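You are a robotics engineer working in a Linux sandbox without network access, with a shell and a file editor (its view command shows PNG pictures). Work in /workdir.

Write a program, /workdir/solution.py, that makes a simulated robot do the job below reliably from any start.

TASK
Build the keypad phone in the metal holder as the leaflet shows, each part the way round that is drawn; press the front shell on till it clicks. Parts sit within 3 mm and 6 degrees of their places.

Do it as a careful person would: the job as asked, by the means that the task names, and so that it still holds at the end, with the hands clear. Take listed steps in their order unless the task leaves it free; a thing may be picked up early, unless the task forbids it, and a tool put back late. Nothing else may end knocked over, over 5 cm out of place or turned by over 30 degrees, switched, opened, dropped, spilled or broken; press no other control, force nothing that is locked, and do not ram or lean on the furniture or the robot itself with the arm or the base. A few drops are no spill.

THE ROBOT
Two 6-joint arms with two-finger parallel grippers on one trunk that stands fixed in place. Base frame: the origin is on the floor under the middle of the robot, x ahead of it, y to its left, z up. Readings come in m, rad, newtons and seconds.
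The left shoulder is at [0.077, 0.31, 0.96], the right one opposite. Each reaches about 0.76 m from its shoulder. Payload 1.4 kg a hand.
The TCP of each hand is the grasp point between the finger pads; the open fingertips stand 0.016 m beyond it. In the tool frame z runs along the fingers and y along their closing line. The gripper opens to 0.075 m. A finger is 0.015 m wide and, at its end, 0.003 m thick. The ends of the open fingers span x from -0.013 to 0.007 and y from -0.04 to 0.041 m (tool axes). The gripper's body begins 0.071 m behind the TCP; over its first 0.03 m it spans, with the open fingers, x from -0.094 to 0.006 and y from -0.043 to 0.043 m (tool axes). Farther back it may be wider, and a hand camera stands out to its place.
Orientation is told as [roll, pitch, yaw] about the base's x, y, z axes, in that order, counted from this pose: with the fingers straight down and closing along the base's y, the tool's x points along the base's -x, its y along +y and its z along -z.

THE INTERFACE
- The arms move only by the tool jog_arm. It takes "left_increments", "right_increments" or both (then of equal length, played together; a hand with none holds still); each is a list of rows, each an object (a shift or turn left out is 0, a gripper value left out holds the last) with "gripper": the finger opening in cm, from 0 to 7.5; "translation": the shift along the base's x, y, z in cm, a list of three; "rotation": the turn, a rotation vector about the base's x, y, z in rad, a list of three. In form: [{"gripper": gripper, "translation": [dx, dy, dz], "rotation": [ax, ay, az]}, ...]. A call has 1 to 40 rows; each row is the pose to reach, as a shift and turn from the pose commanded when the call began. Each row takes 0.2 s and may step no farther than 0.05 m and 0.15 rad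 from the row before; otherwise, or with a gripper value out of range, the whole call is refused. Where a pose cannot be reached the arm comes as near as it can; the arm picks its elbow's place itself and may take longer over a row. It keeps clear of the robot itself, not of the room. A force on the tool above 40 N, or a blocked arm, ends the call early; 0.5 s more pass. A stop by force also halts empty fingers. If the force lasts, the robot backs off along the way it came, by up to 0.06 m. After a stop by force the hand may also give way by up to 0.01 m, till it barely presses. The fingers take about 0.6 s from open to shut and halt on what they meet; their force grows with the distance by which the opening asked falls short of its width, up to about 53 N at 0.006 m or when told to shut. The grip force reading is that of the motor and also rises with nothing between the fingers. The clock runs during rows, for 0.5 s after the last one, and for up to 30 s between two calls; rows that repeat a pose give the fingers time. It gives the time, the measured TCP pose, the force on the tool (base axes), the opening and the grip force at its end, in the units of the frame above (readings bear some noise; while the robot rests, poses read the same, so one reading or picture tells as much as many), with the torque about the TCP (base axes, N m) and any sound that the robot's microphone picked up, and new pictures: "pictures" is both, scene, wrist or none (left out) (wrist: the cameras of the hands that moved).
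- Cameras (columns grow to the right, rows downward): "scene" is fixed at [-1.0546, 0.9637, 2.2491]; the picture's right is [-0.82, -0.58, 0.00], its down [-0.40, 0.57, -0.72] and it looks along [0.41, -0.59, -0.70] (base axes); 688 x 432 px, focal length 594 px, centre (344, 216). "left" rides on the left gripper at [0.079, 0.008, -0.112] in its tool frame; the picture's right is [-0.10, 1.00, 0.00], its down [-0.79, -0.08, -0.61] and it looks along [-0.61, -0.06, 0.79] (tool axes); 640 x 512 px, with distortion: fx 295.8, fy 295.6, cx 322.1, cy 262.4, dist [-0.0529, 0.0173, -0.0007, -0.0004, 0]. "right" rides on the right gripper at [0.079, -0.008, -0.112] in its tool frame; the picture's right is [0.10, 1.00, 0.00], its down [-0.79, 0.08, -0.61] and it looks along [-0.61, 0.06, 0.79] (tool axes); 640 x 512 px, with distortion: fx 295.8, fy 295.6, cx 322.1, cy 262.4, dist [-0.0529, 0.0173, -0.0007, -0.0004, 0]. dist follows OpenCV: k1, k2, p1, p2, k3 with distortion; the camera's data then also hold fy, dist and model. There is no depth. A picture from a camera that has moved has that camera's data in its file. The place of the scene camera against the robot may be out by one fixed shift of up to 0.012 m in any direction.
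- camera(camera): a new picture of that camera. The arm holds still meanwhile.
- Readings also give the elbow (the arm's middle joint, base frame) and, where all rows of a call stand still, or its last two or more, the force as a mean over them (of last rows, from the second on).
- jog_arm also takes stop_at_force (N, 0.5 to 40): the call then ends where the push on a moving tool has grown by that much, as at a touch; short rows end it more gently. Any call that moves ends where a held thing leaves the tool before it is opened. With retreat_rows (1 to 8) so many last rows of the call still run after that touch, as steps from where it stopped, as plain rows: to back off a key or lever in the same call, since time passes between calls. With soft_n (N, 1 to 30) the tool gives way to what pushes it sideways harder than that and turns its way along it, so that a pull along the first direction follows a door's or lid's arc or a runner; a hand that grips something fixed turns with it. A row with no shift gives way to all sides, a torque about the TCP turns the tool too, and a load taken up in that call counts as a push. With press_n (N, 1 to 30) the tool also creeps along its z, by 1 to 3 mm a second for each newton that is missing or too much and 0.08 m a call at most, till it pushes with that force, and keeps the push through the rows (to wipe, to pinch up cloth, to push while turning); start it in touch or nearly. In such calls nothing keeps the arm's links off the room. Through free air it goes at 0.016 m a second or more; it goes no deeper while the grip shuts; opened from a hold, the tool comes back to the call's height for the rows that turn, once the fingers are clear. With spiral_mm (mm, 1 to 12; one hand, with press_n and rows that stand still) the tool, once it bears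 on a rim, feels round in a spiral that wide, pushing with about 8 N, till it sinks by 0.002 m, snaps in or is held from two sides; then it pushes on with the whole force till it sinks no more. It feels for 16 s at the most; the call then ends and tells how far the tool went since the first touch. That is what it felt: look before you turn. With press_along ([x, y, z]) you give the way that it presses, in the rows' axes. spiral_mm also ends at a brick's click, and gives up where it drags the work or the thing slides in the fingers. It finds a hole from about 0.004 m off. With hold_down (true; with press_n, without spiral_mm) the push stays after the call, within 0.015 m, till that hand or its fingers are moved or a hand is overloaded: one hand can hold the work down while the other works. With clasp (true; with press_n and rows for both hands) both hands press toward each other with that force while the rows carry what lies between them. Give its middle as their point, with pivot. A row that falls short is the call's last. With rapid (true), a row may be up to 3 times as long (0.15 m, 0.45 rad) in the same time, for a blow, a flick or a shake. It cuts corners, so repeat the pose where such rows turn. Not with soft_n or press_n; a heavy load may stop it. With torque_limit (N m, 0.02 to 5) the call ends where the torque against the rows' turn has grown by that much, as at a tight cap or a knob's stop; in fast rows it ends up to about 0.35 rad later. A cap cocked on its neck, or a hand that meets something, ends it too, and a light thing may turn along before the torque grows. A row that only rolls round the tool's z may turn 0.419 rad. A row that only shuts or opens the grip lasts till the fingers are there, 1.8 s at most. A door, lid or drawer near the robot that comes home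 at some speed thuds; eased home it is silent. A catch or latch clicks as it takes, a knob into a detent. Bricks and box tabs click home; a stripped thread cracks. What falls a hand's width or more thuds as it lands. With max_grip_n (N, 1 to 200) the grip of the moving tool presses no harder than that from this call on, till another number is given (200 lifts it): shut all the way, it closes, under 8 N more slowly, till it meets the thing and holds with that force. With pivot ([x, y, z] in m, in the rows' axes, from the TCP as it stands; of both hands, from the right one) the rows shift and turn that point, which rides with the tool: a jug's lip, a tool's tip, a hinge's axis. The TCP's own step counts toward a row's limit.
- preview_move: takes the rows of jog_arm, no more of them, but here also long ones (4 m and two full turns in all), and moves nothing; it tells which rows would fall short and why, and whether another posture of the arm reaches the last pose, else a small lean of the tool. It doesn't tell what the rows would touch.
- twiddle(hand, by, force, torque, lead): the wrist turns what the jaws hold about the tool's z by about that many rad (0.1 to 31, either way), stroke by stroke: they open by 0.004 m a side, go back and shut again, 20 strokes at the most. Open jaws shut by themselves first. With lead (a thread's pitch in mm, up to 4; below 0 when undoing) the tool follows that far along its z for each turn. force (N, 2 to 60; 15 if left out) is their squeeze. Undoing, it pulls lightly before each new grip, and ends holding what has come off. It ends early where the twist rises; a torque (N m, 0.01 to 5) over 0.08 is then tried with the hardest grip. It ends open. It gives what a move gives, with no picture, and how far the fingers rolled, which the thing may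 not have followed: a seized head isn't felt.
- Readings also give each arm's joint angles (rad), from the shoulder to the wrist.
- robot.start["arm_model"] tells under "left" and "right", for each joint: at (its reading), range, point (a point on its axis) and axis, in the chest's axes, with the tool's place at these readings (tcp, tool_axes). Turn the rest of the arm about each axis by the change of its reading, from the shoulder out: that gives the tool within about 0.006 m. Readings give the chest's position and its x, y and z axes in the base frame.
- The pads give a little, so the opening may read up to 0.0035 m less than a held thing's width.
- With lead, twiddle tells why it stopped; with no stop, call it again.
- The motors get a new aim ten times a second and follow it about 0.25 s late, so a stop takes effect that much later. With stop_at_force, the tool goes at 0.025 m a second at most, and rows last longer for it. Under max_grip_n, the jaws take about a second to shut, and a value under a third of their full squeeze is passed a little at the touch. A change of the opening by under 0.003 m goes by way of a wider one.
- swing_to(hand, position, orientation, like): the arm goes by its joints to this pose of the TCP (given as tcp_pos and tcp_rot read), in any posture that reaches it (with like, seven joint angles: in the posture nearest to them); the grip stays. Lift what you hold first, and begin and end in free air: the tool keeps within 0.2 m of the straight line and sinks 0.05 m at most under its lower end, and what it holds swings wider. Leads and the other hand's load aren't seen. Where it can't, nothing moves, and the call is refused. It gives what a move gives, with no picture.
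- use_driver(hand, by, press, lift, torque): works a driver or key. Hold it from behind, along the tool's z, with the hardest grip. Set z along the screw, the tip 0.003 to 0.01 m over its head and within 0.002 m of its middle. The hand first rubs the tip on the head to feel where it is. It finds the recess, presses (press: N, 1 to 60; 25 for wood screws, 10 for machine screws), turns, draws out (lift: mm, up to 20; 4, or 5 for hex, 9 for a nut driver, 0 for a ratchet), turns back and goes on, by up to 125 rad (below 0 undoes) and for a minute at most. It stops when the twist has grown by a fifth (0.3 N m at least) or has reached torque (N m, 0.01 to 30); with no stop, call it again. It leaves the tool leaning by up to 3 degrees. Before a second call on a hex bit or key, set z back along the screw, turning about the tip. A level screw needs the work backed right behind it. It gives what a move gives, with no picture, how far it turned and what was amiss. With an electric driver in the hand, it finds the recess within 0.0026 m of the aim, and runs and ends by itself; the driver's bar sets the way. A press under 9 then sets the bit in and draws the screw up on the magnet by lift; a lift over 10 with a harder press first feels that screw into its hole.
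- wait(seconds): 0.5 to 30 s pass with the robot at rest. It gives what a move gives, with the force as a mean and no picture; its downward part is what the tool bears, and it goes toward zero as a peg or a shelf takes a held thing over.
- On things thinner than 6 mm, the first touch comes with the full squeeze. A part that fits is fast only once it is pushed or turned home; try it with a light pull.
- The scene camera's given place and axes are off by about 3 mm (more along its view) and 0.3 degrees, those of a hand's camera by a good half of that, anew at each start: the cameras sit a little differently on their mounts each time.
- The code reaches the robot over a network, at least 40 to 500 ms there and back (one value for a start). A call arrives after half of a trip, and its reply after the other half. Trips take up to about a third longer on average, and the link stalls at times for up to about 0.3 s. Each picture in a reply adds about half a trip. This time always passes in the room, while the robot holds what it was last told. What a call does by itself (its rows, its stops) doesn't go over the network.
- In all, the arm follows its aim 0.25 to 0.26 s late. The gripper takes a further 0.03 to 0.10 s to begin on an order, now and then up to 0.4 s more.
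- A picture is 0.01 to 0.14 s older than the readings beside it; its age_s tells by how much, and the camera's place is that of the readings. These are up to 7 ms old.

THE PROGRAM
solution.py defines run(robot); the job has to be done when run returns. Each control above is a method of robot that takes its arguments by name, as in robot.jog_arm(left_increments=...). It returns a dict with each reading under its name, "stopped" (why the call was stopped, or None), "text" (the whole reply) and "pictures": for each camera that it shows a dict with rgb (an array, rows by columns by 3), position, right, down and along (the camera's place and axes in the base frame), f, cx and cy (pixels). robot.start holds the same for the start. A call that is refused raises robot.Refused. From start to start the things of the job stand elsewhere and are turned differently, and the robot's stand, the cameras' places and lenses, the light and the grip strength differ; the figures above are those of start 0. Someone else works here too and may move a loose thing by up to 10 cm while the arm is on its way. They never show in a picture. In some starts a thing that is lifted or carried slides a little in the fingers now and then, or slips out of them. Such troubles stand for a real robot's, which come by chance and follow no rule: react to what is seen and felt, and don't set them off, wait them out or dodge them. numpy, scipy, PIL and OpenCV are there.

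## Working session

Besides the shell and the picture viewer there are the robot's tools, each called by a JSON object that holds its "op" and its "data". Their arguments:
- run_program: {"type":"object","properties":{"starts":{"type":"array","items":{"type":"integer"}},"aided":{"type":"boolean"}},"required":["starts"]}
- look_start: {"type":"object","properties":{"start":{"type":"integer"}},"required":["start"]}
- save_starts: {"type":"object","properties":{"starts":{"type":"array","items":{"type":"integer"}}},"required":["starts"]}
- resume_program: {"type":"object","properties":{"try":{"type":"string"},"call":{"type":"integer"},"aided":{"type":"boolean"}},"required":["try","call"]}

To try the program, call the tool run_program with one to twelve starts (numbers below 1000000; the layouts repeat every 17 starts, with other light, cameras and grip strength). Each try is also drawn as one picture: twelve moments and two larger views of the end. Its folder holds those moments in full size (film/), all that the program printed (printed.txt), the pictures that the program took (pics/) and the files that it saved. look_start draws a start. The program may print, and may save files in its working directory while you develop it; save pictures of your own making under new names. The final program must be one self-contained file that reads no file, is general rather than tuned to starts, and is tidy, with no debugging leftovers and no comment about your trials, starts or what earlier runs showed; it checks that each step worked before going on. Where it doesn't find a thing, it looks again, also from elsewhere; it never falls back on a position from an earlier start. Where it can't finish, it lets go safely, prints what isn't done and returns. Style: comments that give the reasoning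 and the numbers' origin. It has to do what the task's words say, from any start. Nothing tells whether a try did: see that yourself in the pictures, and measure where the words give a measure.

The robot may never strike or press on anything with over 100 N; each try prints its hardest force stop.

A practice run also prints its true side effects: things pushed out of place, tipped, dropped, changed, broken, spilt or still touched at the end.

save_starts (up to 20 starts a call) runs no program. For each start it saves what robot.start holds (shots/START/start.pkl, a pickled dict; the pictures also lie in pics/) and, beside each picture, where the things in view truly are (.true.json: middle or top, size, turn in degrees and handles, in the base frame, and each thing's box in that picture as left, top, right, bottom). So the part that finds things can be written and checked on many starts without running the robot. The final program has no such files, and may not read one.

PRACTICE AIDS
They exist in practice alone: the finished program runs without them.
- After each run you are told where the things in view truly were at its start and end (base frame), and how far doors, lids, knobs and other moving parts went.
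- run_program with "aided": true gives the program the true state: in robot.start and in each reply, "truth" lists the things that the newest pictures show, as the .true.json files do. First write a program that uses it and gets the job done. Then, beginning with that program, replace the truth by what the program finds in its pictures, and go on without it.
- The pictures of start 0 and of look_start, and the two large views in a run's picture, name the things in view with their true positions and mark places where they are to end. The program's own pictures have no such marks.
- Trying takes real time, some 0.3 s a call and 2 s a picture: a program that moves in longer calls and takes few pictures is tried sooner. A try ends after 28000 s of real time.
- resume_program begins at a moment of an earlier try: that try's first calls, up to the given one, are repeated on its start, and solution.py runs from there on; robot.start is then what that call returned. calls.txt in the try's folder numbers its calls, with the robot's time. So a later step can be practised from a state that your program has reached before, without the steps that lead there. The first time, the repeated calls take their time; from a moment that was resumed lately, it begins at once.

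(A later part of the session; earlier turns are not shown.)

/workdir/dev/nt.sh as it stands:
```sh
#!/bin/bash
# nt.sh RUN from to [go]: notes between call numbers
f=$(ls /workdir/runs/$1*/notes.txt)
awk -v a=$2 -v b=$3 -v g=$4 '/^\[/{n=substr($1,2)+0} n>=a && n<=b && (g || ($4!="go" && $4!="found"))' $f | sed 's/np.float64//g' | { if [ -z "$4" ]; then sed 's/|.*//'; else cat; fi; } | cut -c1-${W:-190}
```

{"op": "run_program", "data": {"starts": [18,20,21,23]}}

```text
start 18: the program ran to its end; ended at 688 s after 264 calls; force stops 0; side effects: keypad torch is still touched; picture: runs/018_start18/film.png
truly, at the start (base frame, m): rear shell middle [0.515, 0.049, 0.76], turned 103.0 degrees; small battery middle [0.421, 0.293, 0.755], turned 90.0 degrees; vibration motor middle [0.611, 0.292, 0.755], turned -90.0 degrees; torch module middle [0.571, 0.207, 0.755], turned 0.0 degrees; main board middle [0.421, -0.042, 0.754], turned -94.0 degrees; display module middle [0.394, -0.136, 0.754], turned 86.0 degrees; earpiece middle [0.469, -0.141, 0.754], turned -94.0 degrees; keypad middle [0.549, -0.147, 0.756], turned -94.0 degrees; front shell middle [0.575, -0.056, 0.75], turned -94.0 degrees; brown mailer left front ear middle [0.376, -0.455, 0.741], turned to -0.0 degrees (shut 90.0, open 0.0); brown mailer front wall middle [0.375, -0.565, 0.741], turned to 0.0 degrees (shut 90.0, open 0.0); brown mailer left outer wall middle [0.455, -0.445, 0.741], turned to -0.0 degrees (shut 90.0, open 0.0); brown mailer left wall top middle [0.455, -0.413, 0.741], turned to -0.0 degrees (shut 90.0, open 0.0); brown mailer left inner wall middle [0.455, -0.381, 0.741], turned to -0.0 degrees (shut 90.0, open 0.0); brown mailer middle [0.455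, -0.565, 0.741], turned -90.0 degrees; mended phone middle [0.455, -0.26, 0.748], turned -86.0 degrees
truly, at the end (base frame, m): rear shell middle [0.505, 0.08, 0.756], turned -90.0 degrees; small battery middle [0.482, 0.079, 0.755], turned -90.0 degrees; vibration motor middle [0.611, 0.292, 0.755], turned -90.0 degrees; torch module middle [0.277, 0.43, 0.904], turned 90.0 degrees; main board middle [0.421, -0.042, 0.754], turned -94.0 degrees; display module middle [0.394, -0.136, 0.754], turned 86.0 degrees; earpiece middle [0.469, -0.141, 0.754], turned -94.0 degrees; keypad middle [0.549, -0.147, 0.756], turned -94.0 degrees; front shell middle [0.575, -0.056, 0.75], turned -94.0 degrees; brown mailer left front ear middle [0.376, -0.455, 0.741], turned to -0.0 degrees (shut 90.0, open 0.0); brown mailer front wall middle [0.375, -0.565, 0.741], turned to 0.0 degrees (shut 90.0, open 0.0); brown mailer left wall top middle [0.455, -0.413, 0.741], turned to -0.0 degrees (shut 90.0, open 0.0); brown mailer left outer wall middle [0.455, -0.445, 0.741], turned to -0.0 degrees (shut 90.0, open 0.0); brown mailer left inner wall middle [0.455, -0.381, 0.741], turned to -0.0 degrees (shut 90.0, open 0.0); brown mailer middle [0.455, -0.565, 0.741], turned -90.0 degrees; mended phone middle [0.455, -0.26, 0.748], turned -86.0 degrees
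truly, parts that move: brown mailer left front ear turns from 90 (shut) to 0 (open) degrees: -0 at the start, -0 to -0 on the way, -0 at the end; brown mailer front wall turns from 90 (shut) to 0 (open) degrees: 0 at the start, 0 to 0 on the way, 0 at the end; brown mailer left outer wall turns from 90 (shut) to 0 (open) degrees: -0 at the start, -0 to -0 on the way, -0 at the end; brown mailer left wall top turns from 90 (shut) to 0 (open) degrees: -0 at the start, -0 to -0 on the way, -0 at the end; brown mailer left inner wall turns from 90 (shut) to 0 (open) degrees: -0 at the start, -0 to -0 on the way, -0 at the end
Trying again: the torch has slid in the fingers.
Trying again: the torch is not to be seen in the fingers.
Trying again: the torch is not to be seen in the fingers.
Trying again: the torch has slid in the fingers.
Trying again: the torch is not to be seen in the fingers.
Trying again: the torch has slid in the fingers.
Trying again: the torch has slid in the fingers.
Giving up: too many setbacks. Not done: fitting the torch, fitting the loudspeaker, fitting the motor, fitting the rear camera, fitting the main board, fitting the earpiece, fitting the display, fitting the keypad, fitting the front shell, pressing the front shell on.
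While withdrawing: the left arm cannot reach.
real seconds 763

start 20: the program ran to its end; ended at 539 s after 178 calls; force stops 0; side effects: none; picture: runs/018_start20/film.png
truly, at the start (base frame, m): rear shell middle [0.346, -0.048, 0.759], turned -3.0 degrees; small battery middle [0.315, 0.24, 0.755], turned 90.0 degrees; loudspeaker middle [0.395, 0.24, 0.755], turned 0.0 degrees; rear camera middle [0.45, 0.24, 0.755], turned -90.0 degrees; vibration motor middle [0.505, 0.24, 0.755], turned -90.0 degrees; torch module middle [0.465, 0.155, 0.755], turned 0.0 degrees; main board middle [0.33, -0.087, 0.754], turned -92.0 degrees; display module middle [0.307, -0.181, 0.754], turned 88.0 degrees; earpiece middle [0.382, -0.183, 0.754], turned -92.0 degrees; keypad middle [0.462, -0.186, 0.756], turned -92.0 degrees; front shell middle [0.485, -0.095, 0.75], turned -92.0 degrees; parts rest middle [0.408, -0.139, 0.746], turned -92.0 degrees; mended phone middle [0.355, -0.31, 0.748], turned -86.0 degrees; boxed charger middle [0.495, -0.31, 0.749], turned -95.0 degrees; brown mailer left inner wall middle [0.355, -0.431, 0.741], turned to -0.0 degrees (shut 90.0, open 0.0); parts rest middle [0.405, 0.195, 0.746], turned -90.0 degrees
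truly, at the end (base frame, m): rear shell middle [0.344, -0.046, 0.761], turned -1.0 degrees; loudspeaker middle [0.395, 0.24, 0.755], turned 0.0 degrees; rear camera middle [0.45, 0.24, 0.755], turned -90.0 degrees; vibration motor middle [0.505, 0.24, 0.755], turned -90.0 degrees; torch module middle [0.465, 0.155, 0.755], turned 0.0 degrees; main board middle [0.329, -0.085, 0.755], turned -89.0 degrees; display module middle [0.307, -0.181, 0.754], turned 88.0 degrees; earpiece middle [0.382, -0.183, 0.754], turned -92.0 degrees; keypad middle [0.462, -0.186, 0.756], turned -92.0 degrees; front shell middle [0.485, -0.094, 0.75], turned -92.0 degrees; brown mailer left front ear middle [0.276, -0.505, 0.741], turned to -0.0 degrees (shut 90.0, open 0.0); brown mailer left inner wall middle [0.355, -0.431, 0.741], turned to -0.0 degrees (shut 90.0, open 0.0); brown mailer left wall top middle [0.355, -0.463, 0.741], turned to -0.0 degrees (shut 90.0, open 0.0); brown mailer left outer wall middle [0.355, -0.495, 0.741], turned to -0.0 degrees (shut 90.0, open 0.0); mended phone middle [0.355, -0.31, 0.748], turned -86.0 degrees; brown mailer left back ear middle [0.434, -0.505, 0.741], turned to 0.0 degrees (shut 90.0, open 0.0)
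truly, parts that move: brown mailer left inner wall turns from 90 (shut) to 0 (open) degrees: -0 at the start, -0 to -0 on the way, -0 at the end; brown mailer left front ear turns from 90 (shut) to 0 (open) degrees: -0 at the start, -0 to -0 on the way, -0 at the end; brown mailer left wall top turns from 90 (shut) to 0 (open) degrees: -0 at the start, -0 to -0 on the way, -0 at the end; brown mailer left outer wall turns from 90 (shut) to 0 (open) degrees: -0 at the start, -0 to -0 on the way, -0 at the end; brown mailer left back ear turns from 90 (shut) to 0 (open) degrees: 0 at the start, 0 to 0 on the way, 0 at the end
Trying again: the rear shell has slid in the fingers.
Trying again: the rear shell has slid in the fingers.
Trying again: the rear shell has slid in the fingers.
Trying again: the rear shell has slid in the fingers.
Trying again: the rear shell has slid in the fingers.
Trying again: the rear shell has slid in the fingers.
Trying again: the rear shell has slid in the fingers.
Giving up: too many setbacks. Not done: fitting the rear shell, fitting the battery, fitting the torch, fitting the loudspeaker, fitting the motor, fitting the rear camera, fitting the main board, fitting the earpiece, fitting the display, fitting the keypad, fitting the front shell, pressing the front shell on.
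real seconds 707

start 21: the program ran to its end; ended at 906 s after 316 calls; force stops 0; side effects: none; picture: runs/018_start21/film.png
truly, at the start (base frame, m): rear shell middle [0.429, -0.018, 0.755], turned 91.0 degrees; small battery middle [0.282, 0.238, 0.755], turned 87.0 degrees; loudspeaker middle [0.361, 0.234, 0.755], turned -3.0 degrees; rear camera middle [0.416, 0.232, 0.755], turned -93.0 degrees; vibration motor middle [0.471, 0.23, 0.755], turned -93.0 degrees; torch module middle [0.428, 0.146, 0.755], turned -3.0 degrees; main board middle [0.354, -0.104, 0.754], turned -97.0 degrees; display module middle [0.322, -0.195, 0.754], turned 83.0 degrees; earpiece middle [0.396, -0.205, 0.754], turned -97.0 degrees; keypad middle [0.476, -0.215, 0.756], turned -97.0 degrees; front shell middle [0.507, -0.126, 0.75], turned -97.0 degrees; parts rest middle [0.369, 0.189, 0.746], turned -93.0 degrees; parts rest middle [0.427, -0.163, 0.746], turned -97.0 degrees; mended phone middle [0.355, -0.31, 0.748], turned -86.0 degrees; boxed charger middle [0.495, -0.31, 0.749], turned -95.0 degrees; brown mailer left inner wall middle [0.355, -0.431, 0.741], turned to -0.0 degrees (shut 90.0, open 0.0)
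truly, at the end (base frame, m): rear shell middle [0.405, 0.03, 0.756], turned -90.0 degrees; small battery middle [0.381, 0.03, 0.755], turned -90.0 degrees; loudspeaker middle [0.419, 0.029, 0.755], turned 90.0 degrees; rear camera middle [0.416, 0.233, 0.755], turned -92.0 degrees; vibration motor middle [0.436, 0.02, 0.755], turned -90.0 degrees; torch module middle [0.452, 0.029, 0.755], turned 90.0 degrees; main board middle [0.354, -0.104, 0.754], turned -97.0 degrees; display module middle [0.322, -0.195, 0.754], turned 83.0 degrees; earpiece middle [0.396, -0.205, 0.754], turned -97.0 degrees; keypad middle [0.476, -0.215, 0.756], turned -97.0 degrees; front shell middle [0.507, -0.126, 0.75], turned -97.0 degrees; brown mailer left front ear middle [0.276, -0.505, 0.741], turned to -0.0 degrees (shut 90.0, open 0.0); brown mailer left inner wall middle [0.355, -0.431, 0.741], turned to -0.0 degrees (shut 90.0, open 0.0); brown mailer left wall top middle [0.355, -0.463, 0.741], turned to -0.0 degrees (shut 90.0, open 0.0); brown mailer left outer wall middle [0.355, -0.495, 0.741], turned to -0.0 degrees (shut 90.0, open 0.0); mended phone middle [0.355, -0.31, 0.748], turned -86.0 degrees
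truly, parts that move: brown mailer left inner wall turns from 90 (shut) to 0 (open) degrees: -0 at the start, -0 to -0 on the way, -0 at the end; brown mailer left front ear turns from 90 (shut) to 0 (open) degrees: -0 at the start, -0 to -0 on the way, -0 at the end; brown mailer left wall top turns from 90 (shut) to 0 (open) degrees: -0 at the start, -0 to -0 on the way, -0 at the end; brown mailer left outer wall turns from 90 (shut) to 0 (open) degrees: -0 at the start, -0 to -0 on the way, -0 at the end; brown mailer left back ear turns from 90 (shut) to 0 (open) degrees: 0 at the start, 0 to 0 on the way, 0 at the end
Trying again: the battery is not down in its seat.
Trying again: the torch is not to be seen in the fingers.
Trying again: the torch is not to be seen in the fingers.
Trying again: the torch is not to be seen in the fingers.
Trying again: the motor has slid in the fingers.
Trying again: the rear camera is not to be seen in the fingers.
Trying again: the rear camera is not to be seen in the fingers.
Trying again: the rear camera has slid in the fingers.
Giving up: too many setbacks. Not done: fitting the rear camera, fitting the main board, fitting the earpiece, fitting the display, fitting the keypad, fitting the front shell, pressing the front shell on.
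real seconds 1006

start 23: the program ran to its end; ended at 483 s after 173 calls; force stops 0; side effects: none; picture: runs/018_start23/film.png
truly, at the start (base frame, m): rear shell middle [0.33, 0.092, 0.758], turned -75.0 degrees; small battery middle [0.315, 0.29, 0.755], turned 90.0 degrees; loudspeaker middle [0.395, 0.29, 0.755], turned 0.0 degrees; rear camera middle [0.45, 0.29, 0.755], turned -90.0 degrees; vibration motor middle [0.505, 0.29, 0.755], turned -90.0 degrees; torch module middle [0.465, 0.205, 0.755], turned 0.0 degrees; main board middle [0.326, -0.044, 0.754], turned -97.0 degrees; display module middle [0.295, -0.136, 0.754], turned 83.0 degrees; earpiece middle [0.369, -0.145, 0.754], turned -97.0 degrees; keypad middle [0.449, -0.155, 0.756], turned -97.0 degrees; front shell middle [0.484, -0.043, 0.75], turned 62.0 degrees; parts rest middle [0.4, -0.103, 0.746], turned -97.0 degrees; mended phone middle [0.355, -0.26, 0.748], turned -86.0 degrees; boxed charger middle [0.495, -0.26, 0.749], turned -95.0 degrees; brown mailer left inner wall middle [0.355, -0.381, 0.741], turned to -0.0 degrees (shut 90.0, open 0.0); parts rest middle [0.405, 0.245, 0.746], turned -90.0 degrees
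truly, at the end (base frame, m): rear shell middle [0.405, 0.08, 0.756], turned -90.0 degrees; small battery middle [0.382, 0.08, 0.755], turned -90.0 degrees; torch module middle [0.465, 0.197, 0.748], turned 2.0 degrees; main board middle [0.326, -0.044, 0.754], turned -97.0 degrees; display module middle [0.295, -0.136, 0.754], turned 83.0 degrees; earpiece middle [0.369, -0.145, 0.754], turned -97.0 degrees; keypad middle [0.449, -0.155, 0.756], turned -97.0 degrees; front shell middle [0.484, -0.043, 0.75], turned 62.0 degrees; brown mailer left front ear middle [0.276, -0.455, 0.741], turned to -0.0 degrees (shut 90.0, open 0.0); brown mailer left wall top middle [0.355, -0.413, 0.741], turned to -0.0 degrees (shut 90.0, open 0.0); brown mailer left outer wall middle [0.355, -0.445, 0.741], turned to -0.0 degrees (shut 90.0, open 0.0); brown mailer left inner wall middle [0.355, -0.381, 0.741], turned to -0.0 degrees (shut 90.0, open 0.0); brown mailer front wall middle [0.275, -0.565, 0.741], turned to 0.0 degrees (shut 90.0, open 0.0); brown mailer left back ear middle [0.434, -0.455, 0.741], turned to 0.0 degrees (shut 90.0, open 0.0); brown mailer middle [0.355, -0.565, 0.741], turned -90.0 degrees; mended phone middle [0.355, -0.26, 0.748], turned -86.0 degrees
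truly, parts that move: brown mailer left inner wall turns from 90 (shut) to 0 (open) degrees: -0 at the start, -0 to -0 on the way, -0 at the end; brown mailer left front ear turns from 90 (shut) to 0 (open) degrees: -0 at the start, -0 to -0 on the way, -0 at the end; brown mailer left wall top turns from 90 (shut) to 0 (open) degrees: -0 at the start, -0 to -0 on the way, -0 at the end; brown mailer left outer wall turns from 90 (shut) to 0 (open) degrees: -0 at the start, -0 to -0 on the way, -0 at the end; brown mailer front wall turns from 90 (shut) to 0 (open) degrees: 0 at the start, 0 to 0 on the way, 0 at the end; brown mailer left back ear turns from 90 (shut) to 0 (open) degrees: 0 at the start, 0 to 0 on the way, 0 at the end; brown mailer left lid wing turns from 90 (shut) to 0 (open) degrees: 0 at the start, 0 to 0 on the way, 0 at the end; brown mailer back wall turns from 90 (shut) to 0 (open) degrees: -0 at the start, -0 to -0 on the way, -0 at the end
Trying again: the torch has slid in the fingers.
Trying again: the torch has slid in the fingers.
Trying again: the torch has slid in the fingers.
Trying again: the torch is not where it was.
Giving up: the torch is nowhere to be seen. Not done: fitting the torch, fitting the loudspeaker, fitting the motor, fitting the rear camera, fitting the main board, fitting the earpiece, fitting the display, fitting the keypad, fitting the front shell, pressing the front shell on.
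real seconds 514
```

```bash
cd /workdir/dev; for r in 18 20 21 23; do echo == $r; bash nt.sh 018_start$r 0 999 | grep -E 'PLAN|Trying|slid|lifted|SEAT|shut' | sed 's/Trying again: the/   T:/' | cut -c1-110 | head -${N:-48}; done
```

```text
== 18
[31 79s r] PLAN rear shell left lean 15 tip 0.6 width 52.0 gaps (4.5, 4.5) to holder -114 yaw 13 cost 1.1 
[37 104s l] shut 51.5 52.0 13.1 
[38 106s l] lifted 51.5 [ 0.29  0.1   1.25  0.01  0.   -0.  ] [ 0.   -0.23 -0.05 -0.   -0.01 -0.  ] 
[68 132s l] PLAN rear shell left lean 10 tip 0.6 width 52.0 gaps (4.5, 4.5) to holder -114 yaw 66 cost 0.5 
[77 167s l] shut 51.5 52.0 13.4 
[78 169s l] lifted 51.5 [-0.4   0.06  1.08  0.01  0.   -0.  ] [ 0.05 -0.35  0.15 -0.   -0.01 -0.  ] 
[90 182s l] PLAN rear shell left lean 35 tip 6 width 50 gaps (4.5, 4.5) to holder 0 yaw -114 cost 4.4 
[100 220s l] shut 47.1 50 12.1 
[101 222s l] lifted 47.1 [-0.09  0.    0.38 -0.   -0.    0.  ] [ 0.14 -0.17  0.29 -0.   -0.    0.  ] 
[111 249s l] SEAT rear shell [0.34 0.39 0.44] 0.58 [0.55 0.17 0.33 0.7 ] 
[113 249s l] PLAN battery left lean 10 tip 2.9 width 52.0 gaps (4.5, 4.5) to rear shell 0 yaw 89 cost 1.9 
[119 269s l] shut 51.2 52.0 10.6 
[120 271s l] lifted 51.2 [ 1.81  0.02 -0.01  0.01  0.01  0.  ] [ 0.66  0.1   0.36  0.   -0.01  0.  ] 
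[131 306s l] SEAT battery [0.28 0.5  0.45] 0.6 [0.48 0.55 0.41 0.34] 
[133 306s l] PLAN torch left lean 20 tip 2.9 width 16.2 gaps (4.5, 1.6) to rear shell 180 yaw -91 cost 3.7 
[140 331s l] shut 15.1 16.2 14.0 
[141 333s l] slid [-0.1  -1.21  3.04  0.    0.   -0.  ] 0 False 
[141 333s l] lifted 15.1 [ 2.23  0.05  2.44 -0.   -0.   -0.  ] [-0.12 -1.28  1.88  0.    0.   -0.  ] 
   T: torch has slid in the fingers.
[149 346s l] PLAN torch left lean 25 tip 2.9 width 16.2 gaps (4.5, 1.6) to rear shell 180 yaw -90 cost 3.8 
[155 363s l] shut 15.1 16.2 14.6 
[156 365s l] lifted 15.1 [-1.6   0.02 -0.3   0.    0.02 -0.  ] [ 0.06  0.54 -0.31  0.01 -0.    0.  ] 
   T: torch is not to be seen in the fingers.
[165 390s l] PLAN torch left lean 30 tip 2.9 width 16.2 gaps (4.5, 1.6) to rear shell 180 yaw -89 cost 3.9 
[173 415s l] shut 15.3 16.2 10.6 
[174 417s l] lifted 15.3 [-1.45  0.03 -1.    0.    0.03 -0.  ] [ 0.01  0.43 -0.3   0.   -0.   -0.  ] 
   T: torch is not to be seen in the fingers.
[183 442s l] PLAN torch left lean 35 tip 2.9 width 16.2 gaps (4.5, 1.6) to rear shell 180 yaw -88 cost 4.1 
[189 459s l] shut 15.1 16.2 14.5 
[190 461s l] lifted 15.1 [-0.68  0.03 -0.46 -0.    0.02  0.  ] [-0.12  0.19 -0.12  0.    0.   -0.  ] 
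[195 481s l] slid [ 0.05  0.65 -0.41 -0.05 -0.   -0.  ] 0 False 
   T: torch has slid in the fingers.
[203 498s l] PLAN torch left lean 40 tip 2.9 width 16.2 gaps (4.5, 1.6) to rear shell 180 yaw -86 cost 4.1 
[212 526s l] shut 15.3 16.2 11.6 
[213 528s l] lifted 15.3 [ 1.79 -0.01  2.12  0.    0.03 -0.  ] [-0.03 -0.39  0.82 -0.   -0.   -0.  ] 
   T: torch is not to be seen in the fingers.
[227 568s l] PLAN torch left lean 25 tip 2.9 width 16.2 gaps (4.5, 1.6) to rear shell 180 yaw -86 cost 4.3 
[234 590s l] shut 15.3 16.2 10.6 
[235 592s l] lifted 15.3 [-1.25 -0.01  1.36  0.    0.03  0.  ] [ 0.03 -0.13  0.3   0.   -0.    0.  ] 
[236 599s l] slid [ 0.11  2.01  1.44  0.03 -0.   -0.  ] 0 False 
   T: torch has slid in the fingers.
[245 620s l] PLAN torch left lean 20 tip 2.9 width 16.2 gaps (4.5, 1.6) to rear shell 180 yaw -86 cost 4.3 
[254 648s l] shut 15.3 16.2 10.5 
[255 650s l] lifted 15.3 [ 0.19  0.01  2.32 -0.    0.03  0.  ] [-0.04  0.34 -0.12  0.01  0.   -0.  ] 
[263 680s l] slid [-0.04 -1.54  2.04 -0.26  0.    0.  ] 0 False 
   T: torch has slid in the fingers.
== 20
[20 62s r] PLAN rear shell right lean 10 tip 0.6 width 52.0 gaps (4.5, 4.5) to holder 0 yaw 87 cost 0.7 
[27 85s r] shut 51.6 52.0 15.0 
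[28 86s r] lifted 51.6 [ 1.21  0.03  0.98 -0.   -0.01  0.  ] [ 0.06 -0.23  1.02 -0.02 -0.    0.  ] 
[31 100s r] slid [ 0.18  0.6   1.9  -0.03 -0.02 -0.  ] 0 True 
[32 104s r] slid [ 0.28  0.36  1.92 -0.1  -0.02 -0.  ] 0 True 
[33 107s r] slid [ 0.33  0.26  1.89 -0.13 -0.02 -0.  ] 0 True 
[34 110s r] slid [ 0.35  0.23  1.83 -0.16 -0.02 -0.  ] 0 False 
   T: rear shell has slid in the fingers.
[42 128s r] PLAN rear shell right lean 15 tip 0.6 width 52.0 gaps (4.5, 4.5) to holder 0 yaw 87 cost 1.0 
[50 152s r] shut 51.3 52.0 9.3 
[51 153s r] lifted 51.3 [-0.7   0.09 -0.52  0.   -0.02 -0.  ] [ 0.03 -0.38  0.   -0.    0.   -0.  ] 
[54 167s r] slid [ 0.31 -1.32 -0.25 -0.06 -0.01 -0.01] 0 True 
[55 170s r] slid [ 0.39 -1.85 -0.03 -0.13 -0.01 -0.01] 0 True 
[56 174s r] slid [ 0.43 -2.06 -0.16 -0.17 -0.01 -0.01] 0 False 
   T: rear shell has slid in the fingers.
[59 187s r] slid [ 0.04 -1.48 -0.93 -0.19 -0.   -0.  ] 0 False 
[64 192s r] PLAN rear shell right lean 5 tip 0.6 width 52.0 gaps (4.5, 4.5) to holder 0 yaw 87 cost 1.1 
[70 209s r] shut 51.6 52.0 13.7 
[71 210s r] lifted 51.6 [ 2.38  0.15  1.77  0.   -0.02 -0.01] [ 0.08 -1.05  0.39 -0.    0.   -0.01] 
[75 226s r] slid [ 0.29  1.56  2.6  -0.1  -0.02 -0.01] 0.42105263157894735 True 
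[78 238s r] slid [ 0.24  1.65  2.4  -0.12 -0.02 -0.01] 0 True 
[79 241s r] slid [ 0.27  1.38  2.64 -0.15 -0.03 -0.01] 0 False 
   T: rear shell has slid in the fingers.
[87 258s r] PLAN rear shell right lean 20 tip 0.6 width 52.0 gaps (4.5, 4.5) to holder 0 yaw 87 cost 1.3 
[93 275s r] shut 51.6 52.0 10.8 
[94 277s r] lifted 51.3 [-0.05  0.01  0.08 -0.   -0.02 -0.  ] [ 0.03 -0.2   0.32 -0.01 -0.   -0.  ] 
[97 291s r] slid [ 0.37 -1.1   0.62 -0.06 -0.02 -0.  ] 0 True 
[98 294s r] slid [ 0.32 -0.96  0.28 -0.11 -0.02 -0.01] 0 True 
[99 298s r] slid [ 0.15 -0.75 -0.24 -0.14 -0.03 -0.01] 0 False 
   T: rear shell has slid in the fingers.
[102 312s r] slid [-0.07 -0.55 -0.42 -0.16 -0.01  0.  ] 0 False 
[107 316s r] PLAN rear shell right lean 10 tip 0.6 width 52.0 gaps (4.5, 4.5) to holder 0 yaw 88 cost 1.4 
[113 333s r] shut 51.3 52.0 9.8 
[114 335s r] lifted 51.3 [ 0.72  0.12  0.16  0.01 -0.02 -0.  ] [ 0.    0.01  0.26 -0.    0.01 -0.  ] 
[117 349s r] slid [ 0.25  0.14  0.43 -0.06 -0.02 -0.01] 0 True 
[118 352s r] slid [ 0.21  0.13  0.03 -0.11 -0.01 -0.01] 0 True 
[119 356s r] slid [ 0.36 -0.08 -0.11 -0.16 -0.02 -0.01] 0 False 
   T: rear shell has slid in the fingers.
[127 374s r] PLAN rear shell right lean 25 tip 0.6 width 52.0 gaps (4.5, 4.5) to holder 0 yaw 88 cost 1.6 
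[137 404s r] shut 51.6 52.0 12.4 
[138 406s r] lifted 51.6 [ 0.73 -0.04 -0.17 -0.01 -0.01  0.  ] [ 0.07 -0.15  0.06 -0.01 -0.01  0.  ] 
[142 424s r] slid [ 0.18  0.15  0.15 -0.05 -0.02 -0.01] 0 True 
[143 428s r] slid [ 0.16  0.33 -0.18 -0.09 -0.02 -0.01] 0 True 
[144 431s r] slid [ 0.15  0.15 -0.13 -0.12 -0.02 -0.01] 0 True 
[145 434s r] slid [ 0.23  0.12 -0.27 -0.16 -0.01 -0.01] 0 False 
   T: rear shell has slid in the fingers.
[154 455s r] PLAN rear shell right lean 15 tip 0.6 width 52.0 gaps (4.5, 4.5) to holder 0 yaw 89 cost 1.7 
[162 480s r] shut 51.3 52.0 10.0 
== 21
[30 81s r] PLAN rear shell right lean 10 tip 6 width 50 gaps (4.5, 4.5) to holder -66 yaw 1 cost 2.9 
[39 118s r] shut 47.3 50 14.0 
[40 120s r] lifted 47.3 [ 0.12  0.01  0.73  0.   -0.    0.  ] [-0.2  -0.07  0.13  0.   -0.    0.01] 
[50 148s r] PLAN rear shell left lean 10 tip 0.6 width 52.0 gaps (2.5, 4.5) to holder 0 yaw -66 cost 1.2 
[58 174s l] shut 51.4 52.0 13.2 
[59 176s l] lifted 51.4 [ 1.09 -0.1   0.62 -0.   -0.   -0.  ] [-0.07 -0.11  0.04  0.   -0.   -0.  ] 
[68 202s l] SEAT rear shell [0.44 0.27 0.42] 0.64 [ 0.59 -0.09  0.26  0.93] 
[70 202s l] PLAN battery left lean 10 tip 2.9 width 52.0 gaps (4.5, 4.5) to rear shell 0 yaw 87 cost 2.0 
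[76 223s l] shut 51.1 52.0 12.8 
[77 225s l] lifted 51.1 [ 0.9   0.03 -0.14  0.    0.02  0.  ] [-0.1   0.07 -0.07  0.   -0.    0.  ] 
[88 260s l] SEAT battery [0.28 0.   0.6 ] 0.57 [ 1.8   0.46 -0.61  0.73] 
   T: battery is not down in its seat.
[90 260s l] PLAN battery left lean 10 tip 2.9 width 36.0 gaps (4.5, 4.5) to rear shell 0 yaw 0 cost 0.9 
[96 278s l] shut 35.3 36.0 12.5 
[97 280s l] lifted 35.3 [ 1.    0.02  0.48 -0.   -0.    0.  ] [ 0.05  0.26  0.12  0.01 -0.    0.  ] 
[106 302s l] SEAT battery [-0.23 -0.35  0.38] 0.45 [0.02 0.74 0.74 0.02] 
[108 302s l] PLAN torch left lean 20 tip 2.9 width 16.2 gaps (4.5, 1.6) to rear shell 180 yaw -92 cost 2.9 
[115 327s l] shut 15.4 16.2 10.0 
[116 329s l] lifted 15.4 [ 0.42  0.02  0.88 -0.   -0.01  0.  ] [-0.14 -0.02  0.03 -0.    0.01 -0.  ] 
   T: torch is not to be seen in the fingers.
[125 354s l] PLAN torch left lean 25 tip 2.9 width 16.2 gaps (4.5, 1.6) to rear shell 180 yaw -92 cost 3.2 
[134 383s l] shut 15.0 16.2 11.3 
[135 384s l] lifted 15.0 [-1.11  0.04 -1.16  0.    0.04  0.  ] [-0.02 -0.05  0.1  -0.    0.    0.  ] 
   T: torch is not to be seen in the fingers.
[146 417s l] PLAN torch left lean 10 tip 3.6 width 16.2 gaps (4.5, 1.6) to rear shell 180 yaw -91 cost 3.4 
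[153 439s l] shut 15.4 16.2 12.5 
[154 440s l] lifted 15.4 [-0.73  0.01  0.56 -0.    0.02  0.  ] [-0.11  0.55 -0.17  0.01  0.    0.  ] 
   T: torch is not to be seen in the fingers.
[173 499s l] PLAN torch left lean 30 tip 2.9 width 16.2 gaps (4.5, 1.6) to rear shell 180 yaw -90 cost 3.5 
[180 521s l] shut 15.4 16.2 11.5 
[181 523s l] lifted 15.4 [ 0.12 -0.    0.88  0.01  0.01 -0.  ] [ 0.06  0.52 -0.24  0.01 -0.   -0.  ] 
[194 563s l] SEAT torch [-0.23  0.24  0.06] 0.41 [ 0.01 -0.05  0.11  0.17] 
[196 563s l] PLAN loudspeaker left lean 10 tip 2.9 width 24.0 gaps (4.5, 4.5) to rear shell 0 yaw -92 cost 1.4
[204 590s l] shut 23.1 24.0 12.7 
[205 592s l] lifted 23.1 [ 0.43 -0.   -0.08  0.    0.   -0.  ] [-0.05  0.11  0.02  0.01  0.   -0.  ] 
[216 626s l] SEAT loudspeaker [0.32 0.01 0.3 ] 0.38 [0.33 0.5  0.26 0.09] 
[218 626s l] PLAN motor left lean 10 tip 2.9 width 12.0 gaps (4.5, 4.5) to rear shell 0 yaw -2 cost 0.9 
[224 646s l] shut 10.9 12.0 16.0 
[225 648s l] lifted 10.9 [-0.68  0.02 -0.03 -0.    0.02 -0.  ] [ 0.05  0.07  0.06  0.   -0.   -0.  ] 
[226 653s l] slid [ 0.03  0.4  -0.3   0.07 -0.   -0.  ] 0 False 
   T: motor has slid in the fingers.
[234 668s l] PLAN motor left lean 5 tip 2.9 width 12.0 gaps (4.5, 4.5) to rear shell 0 yaw -2 cost 1.3 
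[240 687s l] shut 10.9 12.0 16.5 
[241 688s l] lifted 10.9 [ 0.    0.    1.01 -0.    0.02  0.  ] [ 0.02  0.45  0.28  0.01 -0.   -0.  ] 
[252 720s l] SEAT motor [ 0.29 -0.63  0.19] 0.69 [0.3  0.17 0.07 0.2 ] 
[254 720s l] PLAN rear camera left lean 10 tip 2.9 width 12.0 gaps (4.5, 1.6) to rear shell 90 yaw -2 cost 1.7
[263 751s l] shut 11.2 12.0 14.3 
[264 753s l] lifted 11.2 [-0.16  0.01  0.75 -0.    0.02 -0.  ] [ 0.02 -0.01  0.05 -0.   -0.   -0.  ] 
== 23
[20 69s r] PLAN rear shell left lean 10 tip 0.6 width 52.0 gaps (4.5, 4.5) to holder 0 yaw 15 cost 0.3 
[27 91s l] shut 51.5 52.0 10.7 
[28 92s l] lifted 51.5 [ 1.58  0.02  0.27  0.01  0.   -0.  ] [-0.11  0.17  0.16  0.    0.01 -0.  ] 
[37 116s l] SEAT rear shell [ 0.27  0.08 -0.05] 0.42 [ 0.11  0.08 -0.2  -0.17] 
[39 116s l] PLAN battery left lean 10 tip 2.9 width 52.0 gaps (4.5, 4.5) to rear shell 0 yaw 90 cost 1.9 
[45 137s l] shut 51.5 52.0 8.8 
[46 138s l] lifted 51.5 [ 0.53 -0.02  0.86  0.    0.01  0.  ] [ 0.34  0.09  0.24  0.   -0.    0.  ] 
[57 174s l] SEAT battery [-0.39  0.5   0.47] 0.76 [0.44 0.88 0.51 0.06] 
[59 174s l] PLAN torch left lean 20 tip 2.9 width 16.2 gaps (4.5, 1.6) to rear shell 180 yaw -91 cost 2.9 
[65 194s l] shut 15.1 16.2 14.1 
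[66 196s l] lifted 15.1 [ 1.68 -0.01  2.1  -0.   -0.01  0.  ] [-0.09 -0.05  0.24  0.    0.   -0.  ] 
[68 207s l] slid [-0.1   1.26  3.77  0.12  0.01  0.  ] 0 False 
   T: torch has slid in the fingers.
[77 228s l] PLAN torch left lean 25 tip 2.9 width 16.2 gaps (4.5, 1.6) to rear shell 180 yaw -91 cost 3.2 
[83 246s l] shut 15.4 16.2 10.3 
[84 247s l] lifted 15.4 [-1.05  0.02  0.07 -0.    0.03  0.  ] [-0.06  0.05  0.18  0.01  0.   -0.  ] 
[86 258s l] slid [-0.06  0.41 -0.38 -0.02  0.   -0.  ] 0 False 
   T: torch has slid in the fingers.
[94 276s l] PLAN torch left lean 10 tip 3.6 width 16.2 gaps (4.5, 1.6) to rear shell 180 yaw -90 cost 3.3 
[101 298s l] shut 15.4 16.2 10.3 
[102 299s l] slid [ 0.11  1.39  1.12  0.09 -0.   -0.  ] 0 False 
[102 299s l] lifted 15.4 [ 0.77 -0.01  1.07  0.   -0.09 -0.  ] [ 0.08  1.75  0.69  0.12 -0.   -0.  ] 
   T: torch has slid in the fingers.
[110 312s l] PLAN torch left lean 20 tip 2.9 width 16.2 gaps (4.5, 1.6) to rear shell 0 yaw 90 cost 3.3 
   T: torch is not where it was.
```

```bash
cd /workdir; ls; wc -l src/*.py dev/*.py dev/*.sh; ls -d */ | head -50
```

```text
dev
pics
runs
shots
solution.py
src
start0
   115 src/a_geometry.py
   233 src/b_shapes.py
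   235 src/c_vision.py
   316 src/d_arm.py
   207 src/e_world.py
   144 src/f_plan.py
   449 src/g_job.py
    54 dev/addon.py
    21 dev/an11.py
    17 dev/an11b.py
    13 dev/an11c.py
     6 dev/an12.py
     9 dev/an13.py
     7 dev/an13b.py
     6 dev/an13c.py
     8 dev/an14.py
    16 dev/an7.py
    67 dev/ba.py
    23 dev/base0.py
  1753 dev/dbg.py
     2 dev/ed.py
   176 dev/eng0.py
    50 dev/fitfinger.py
    37 dev/fitrear.py
    27 dev/kin.py
    25 dev/layouts.py
    33 dev/look.py
  1672 dev/main.py
    17 dev/mont.py
    35 dev/ov.py
    62 dev/replay.py
    14 dev/t_cmd.py
    11 dev/t_col.py
    16 dev/t_crop.py
    23 dev/t_held.py
    16 dev/t_hold.py
    11 dev/t_len.py
    50 dev/t_model.py
    27 dev/t_plan.py
    20 dev/t_seat.py
    26 dev/t_servo.py
    20 dev/t_stands.py
    22 dev/t_survey.py
    28 dev/t_var.py
    12 dev/t_z.py
    37 dev/util.py
    23 dev/x_glide.py
    21 dev/x_hyst.py
     7 dev/x_pull.py
     8 dev/mk.sh
     4 dev/nt.sh
  6231 total
dev/
pics/
runs/
shots/
src/
start0/
```

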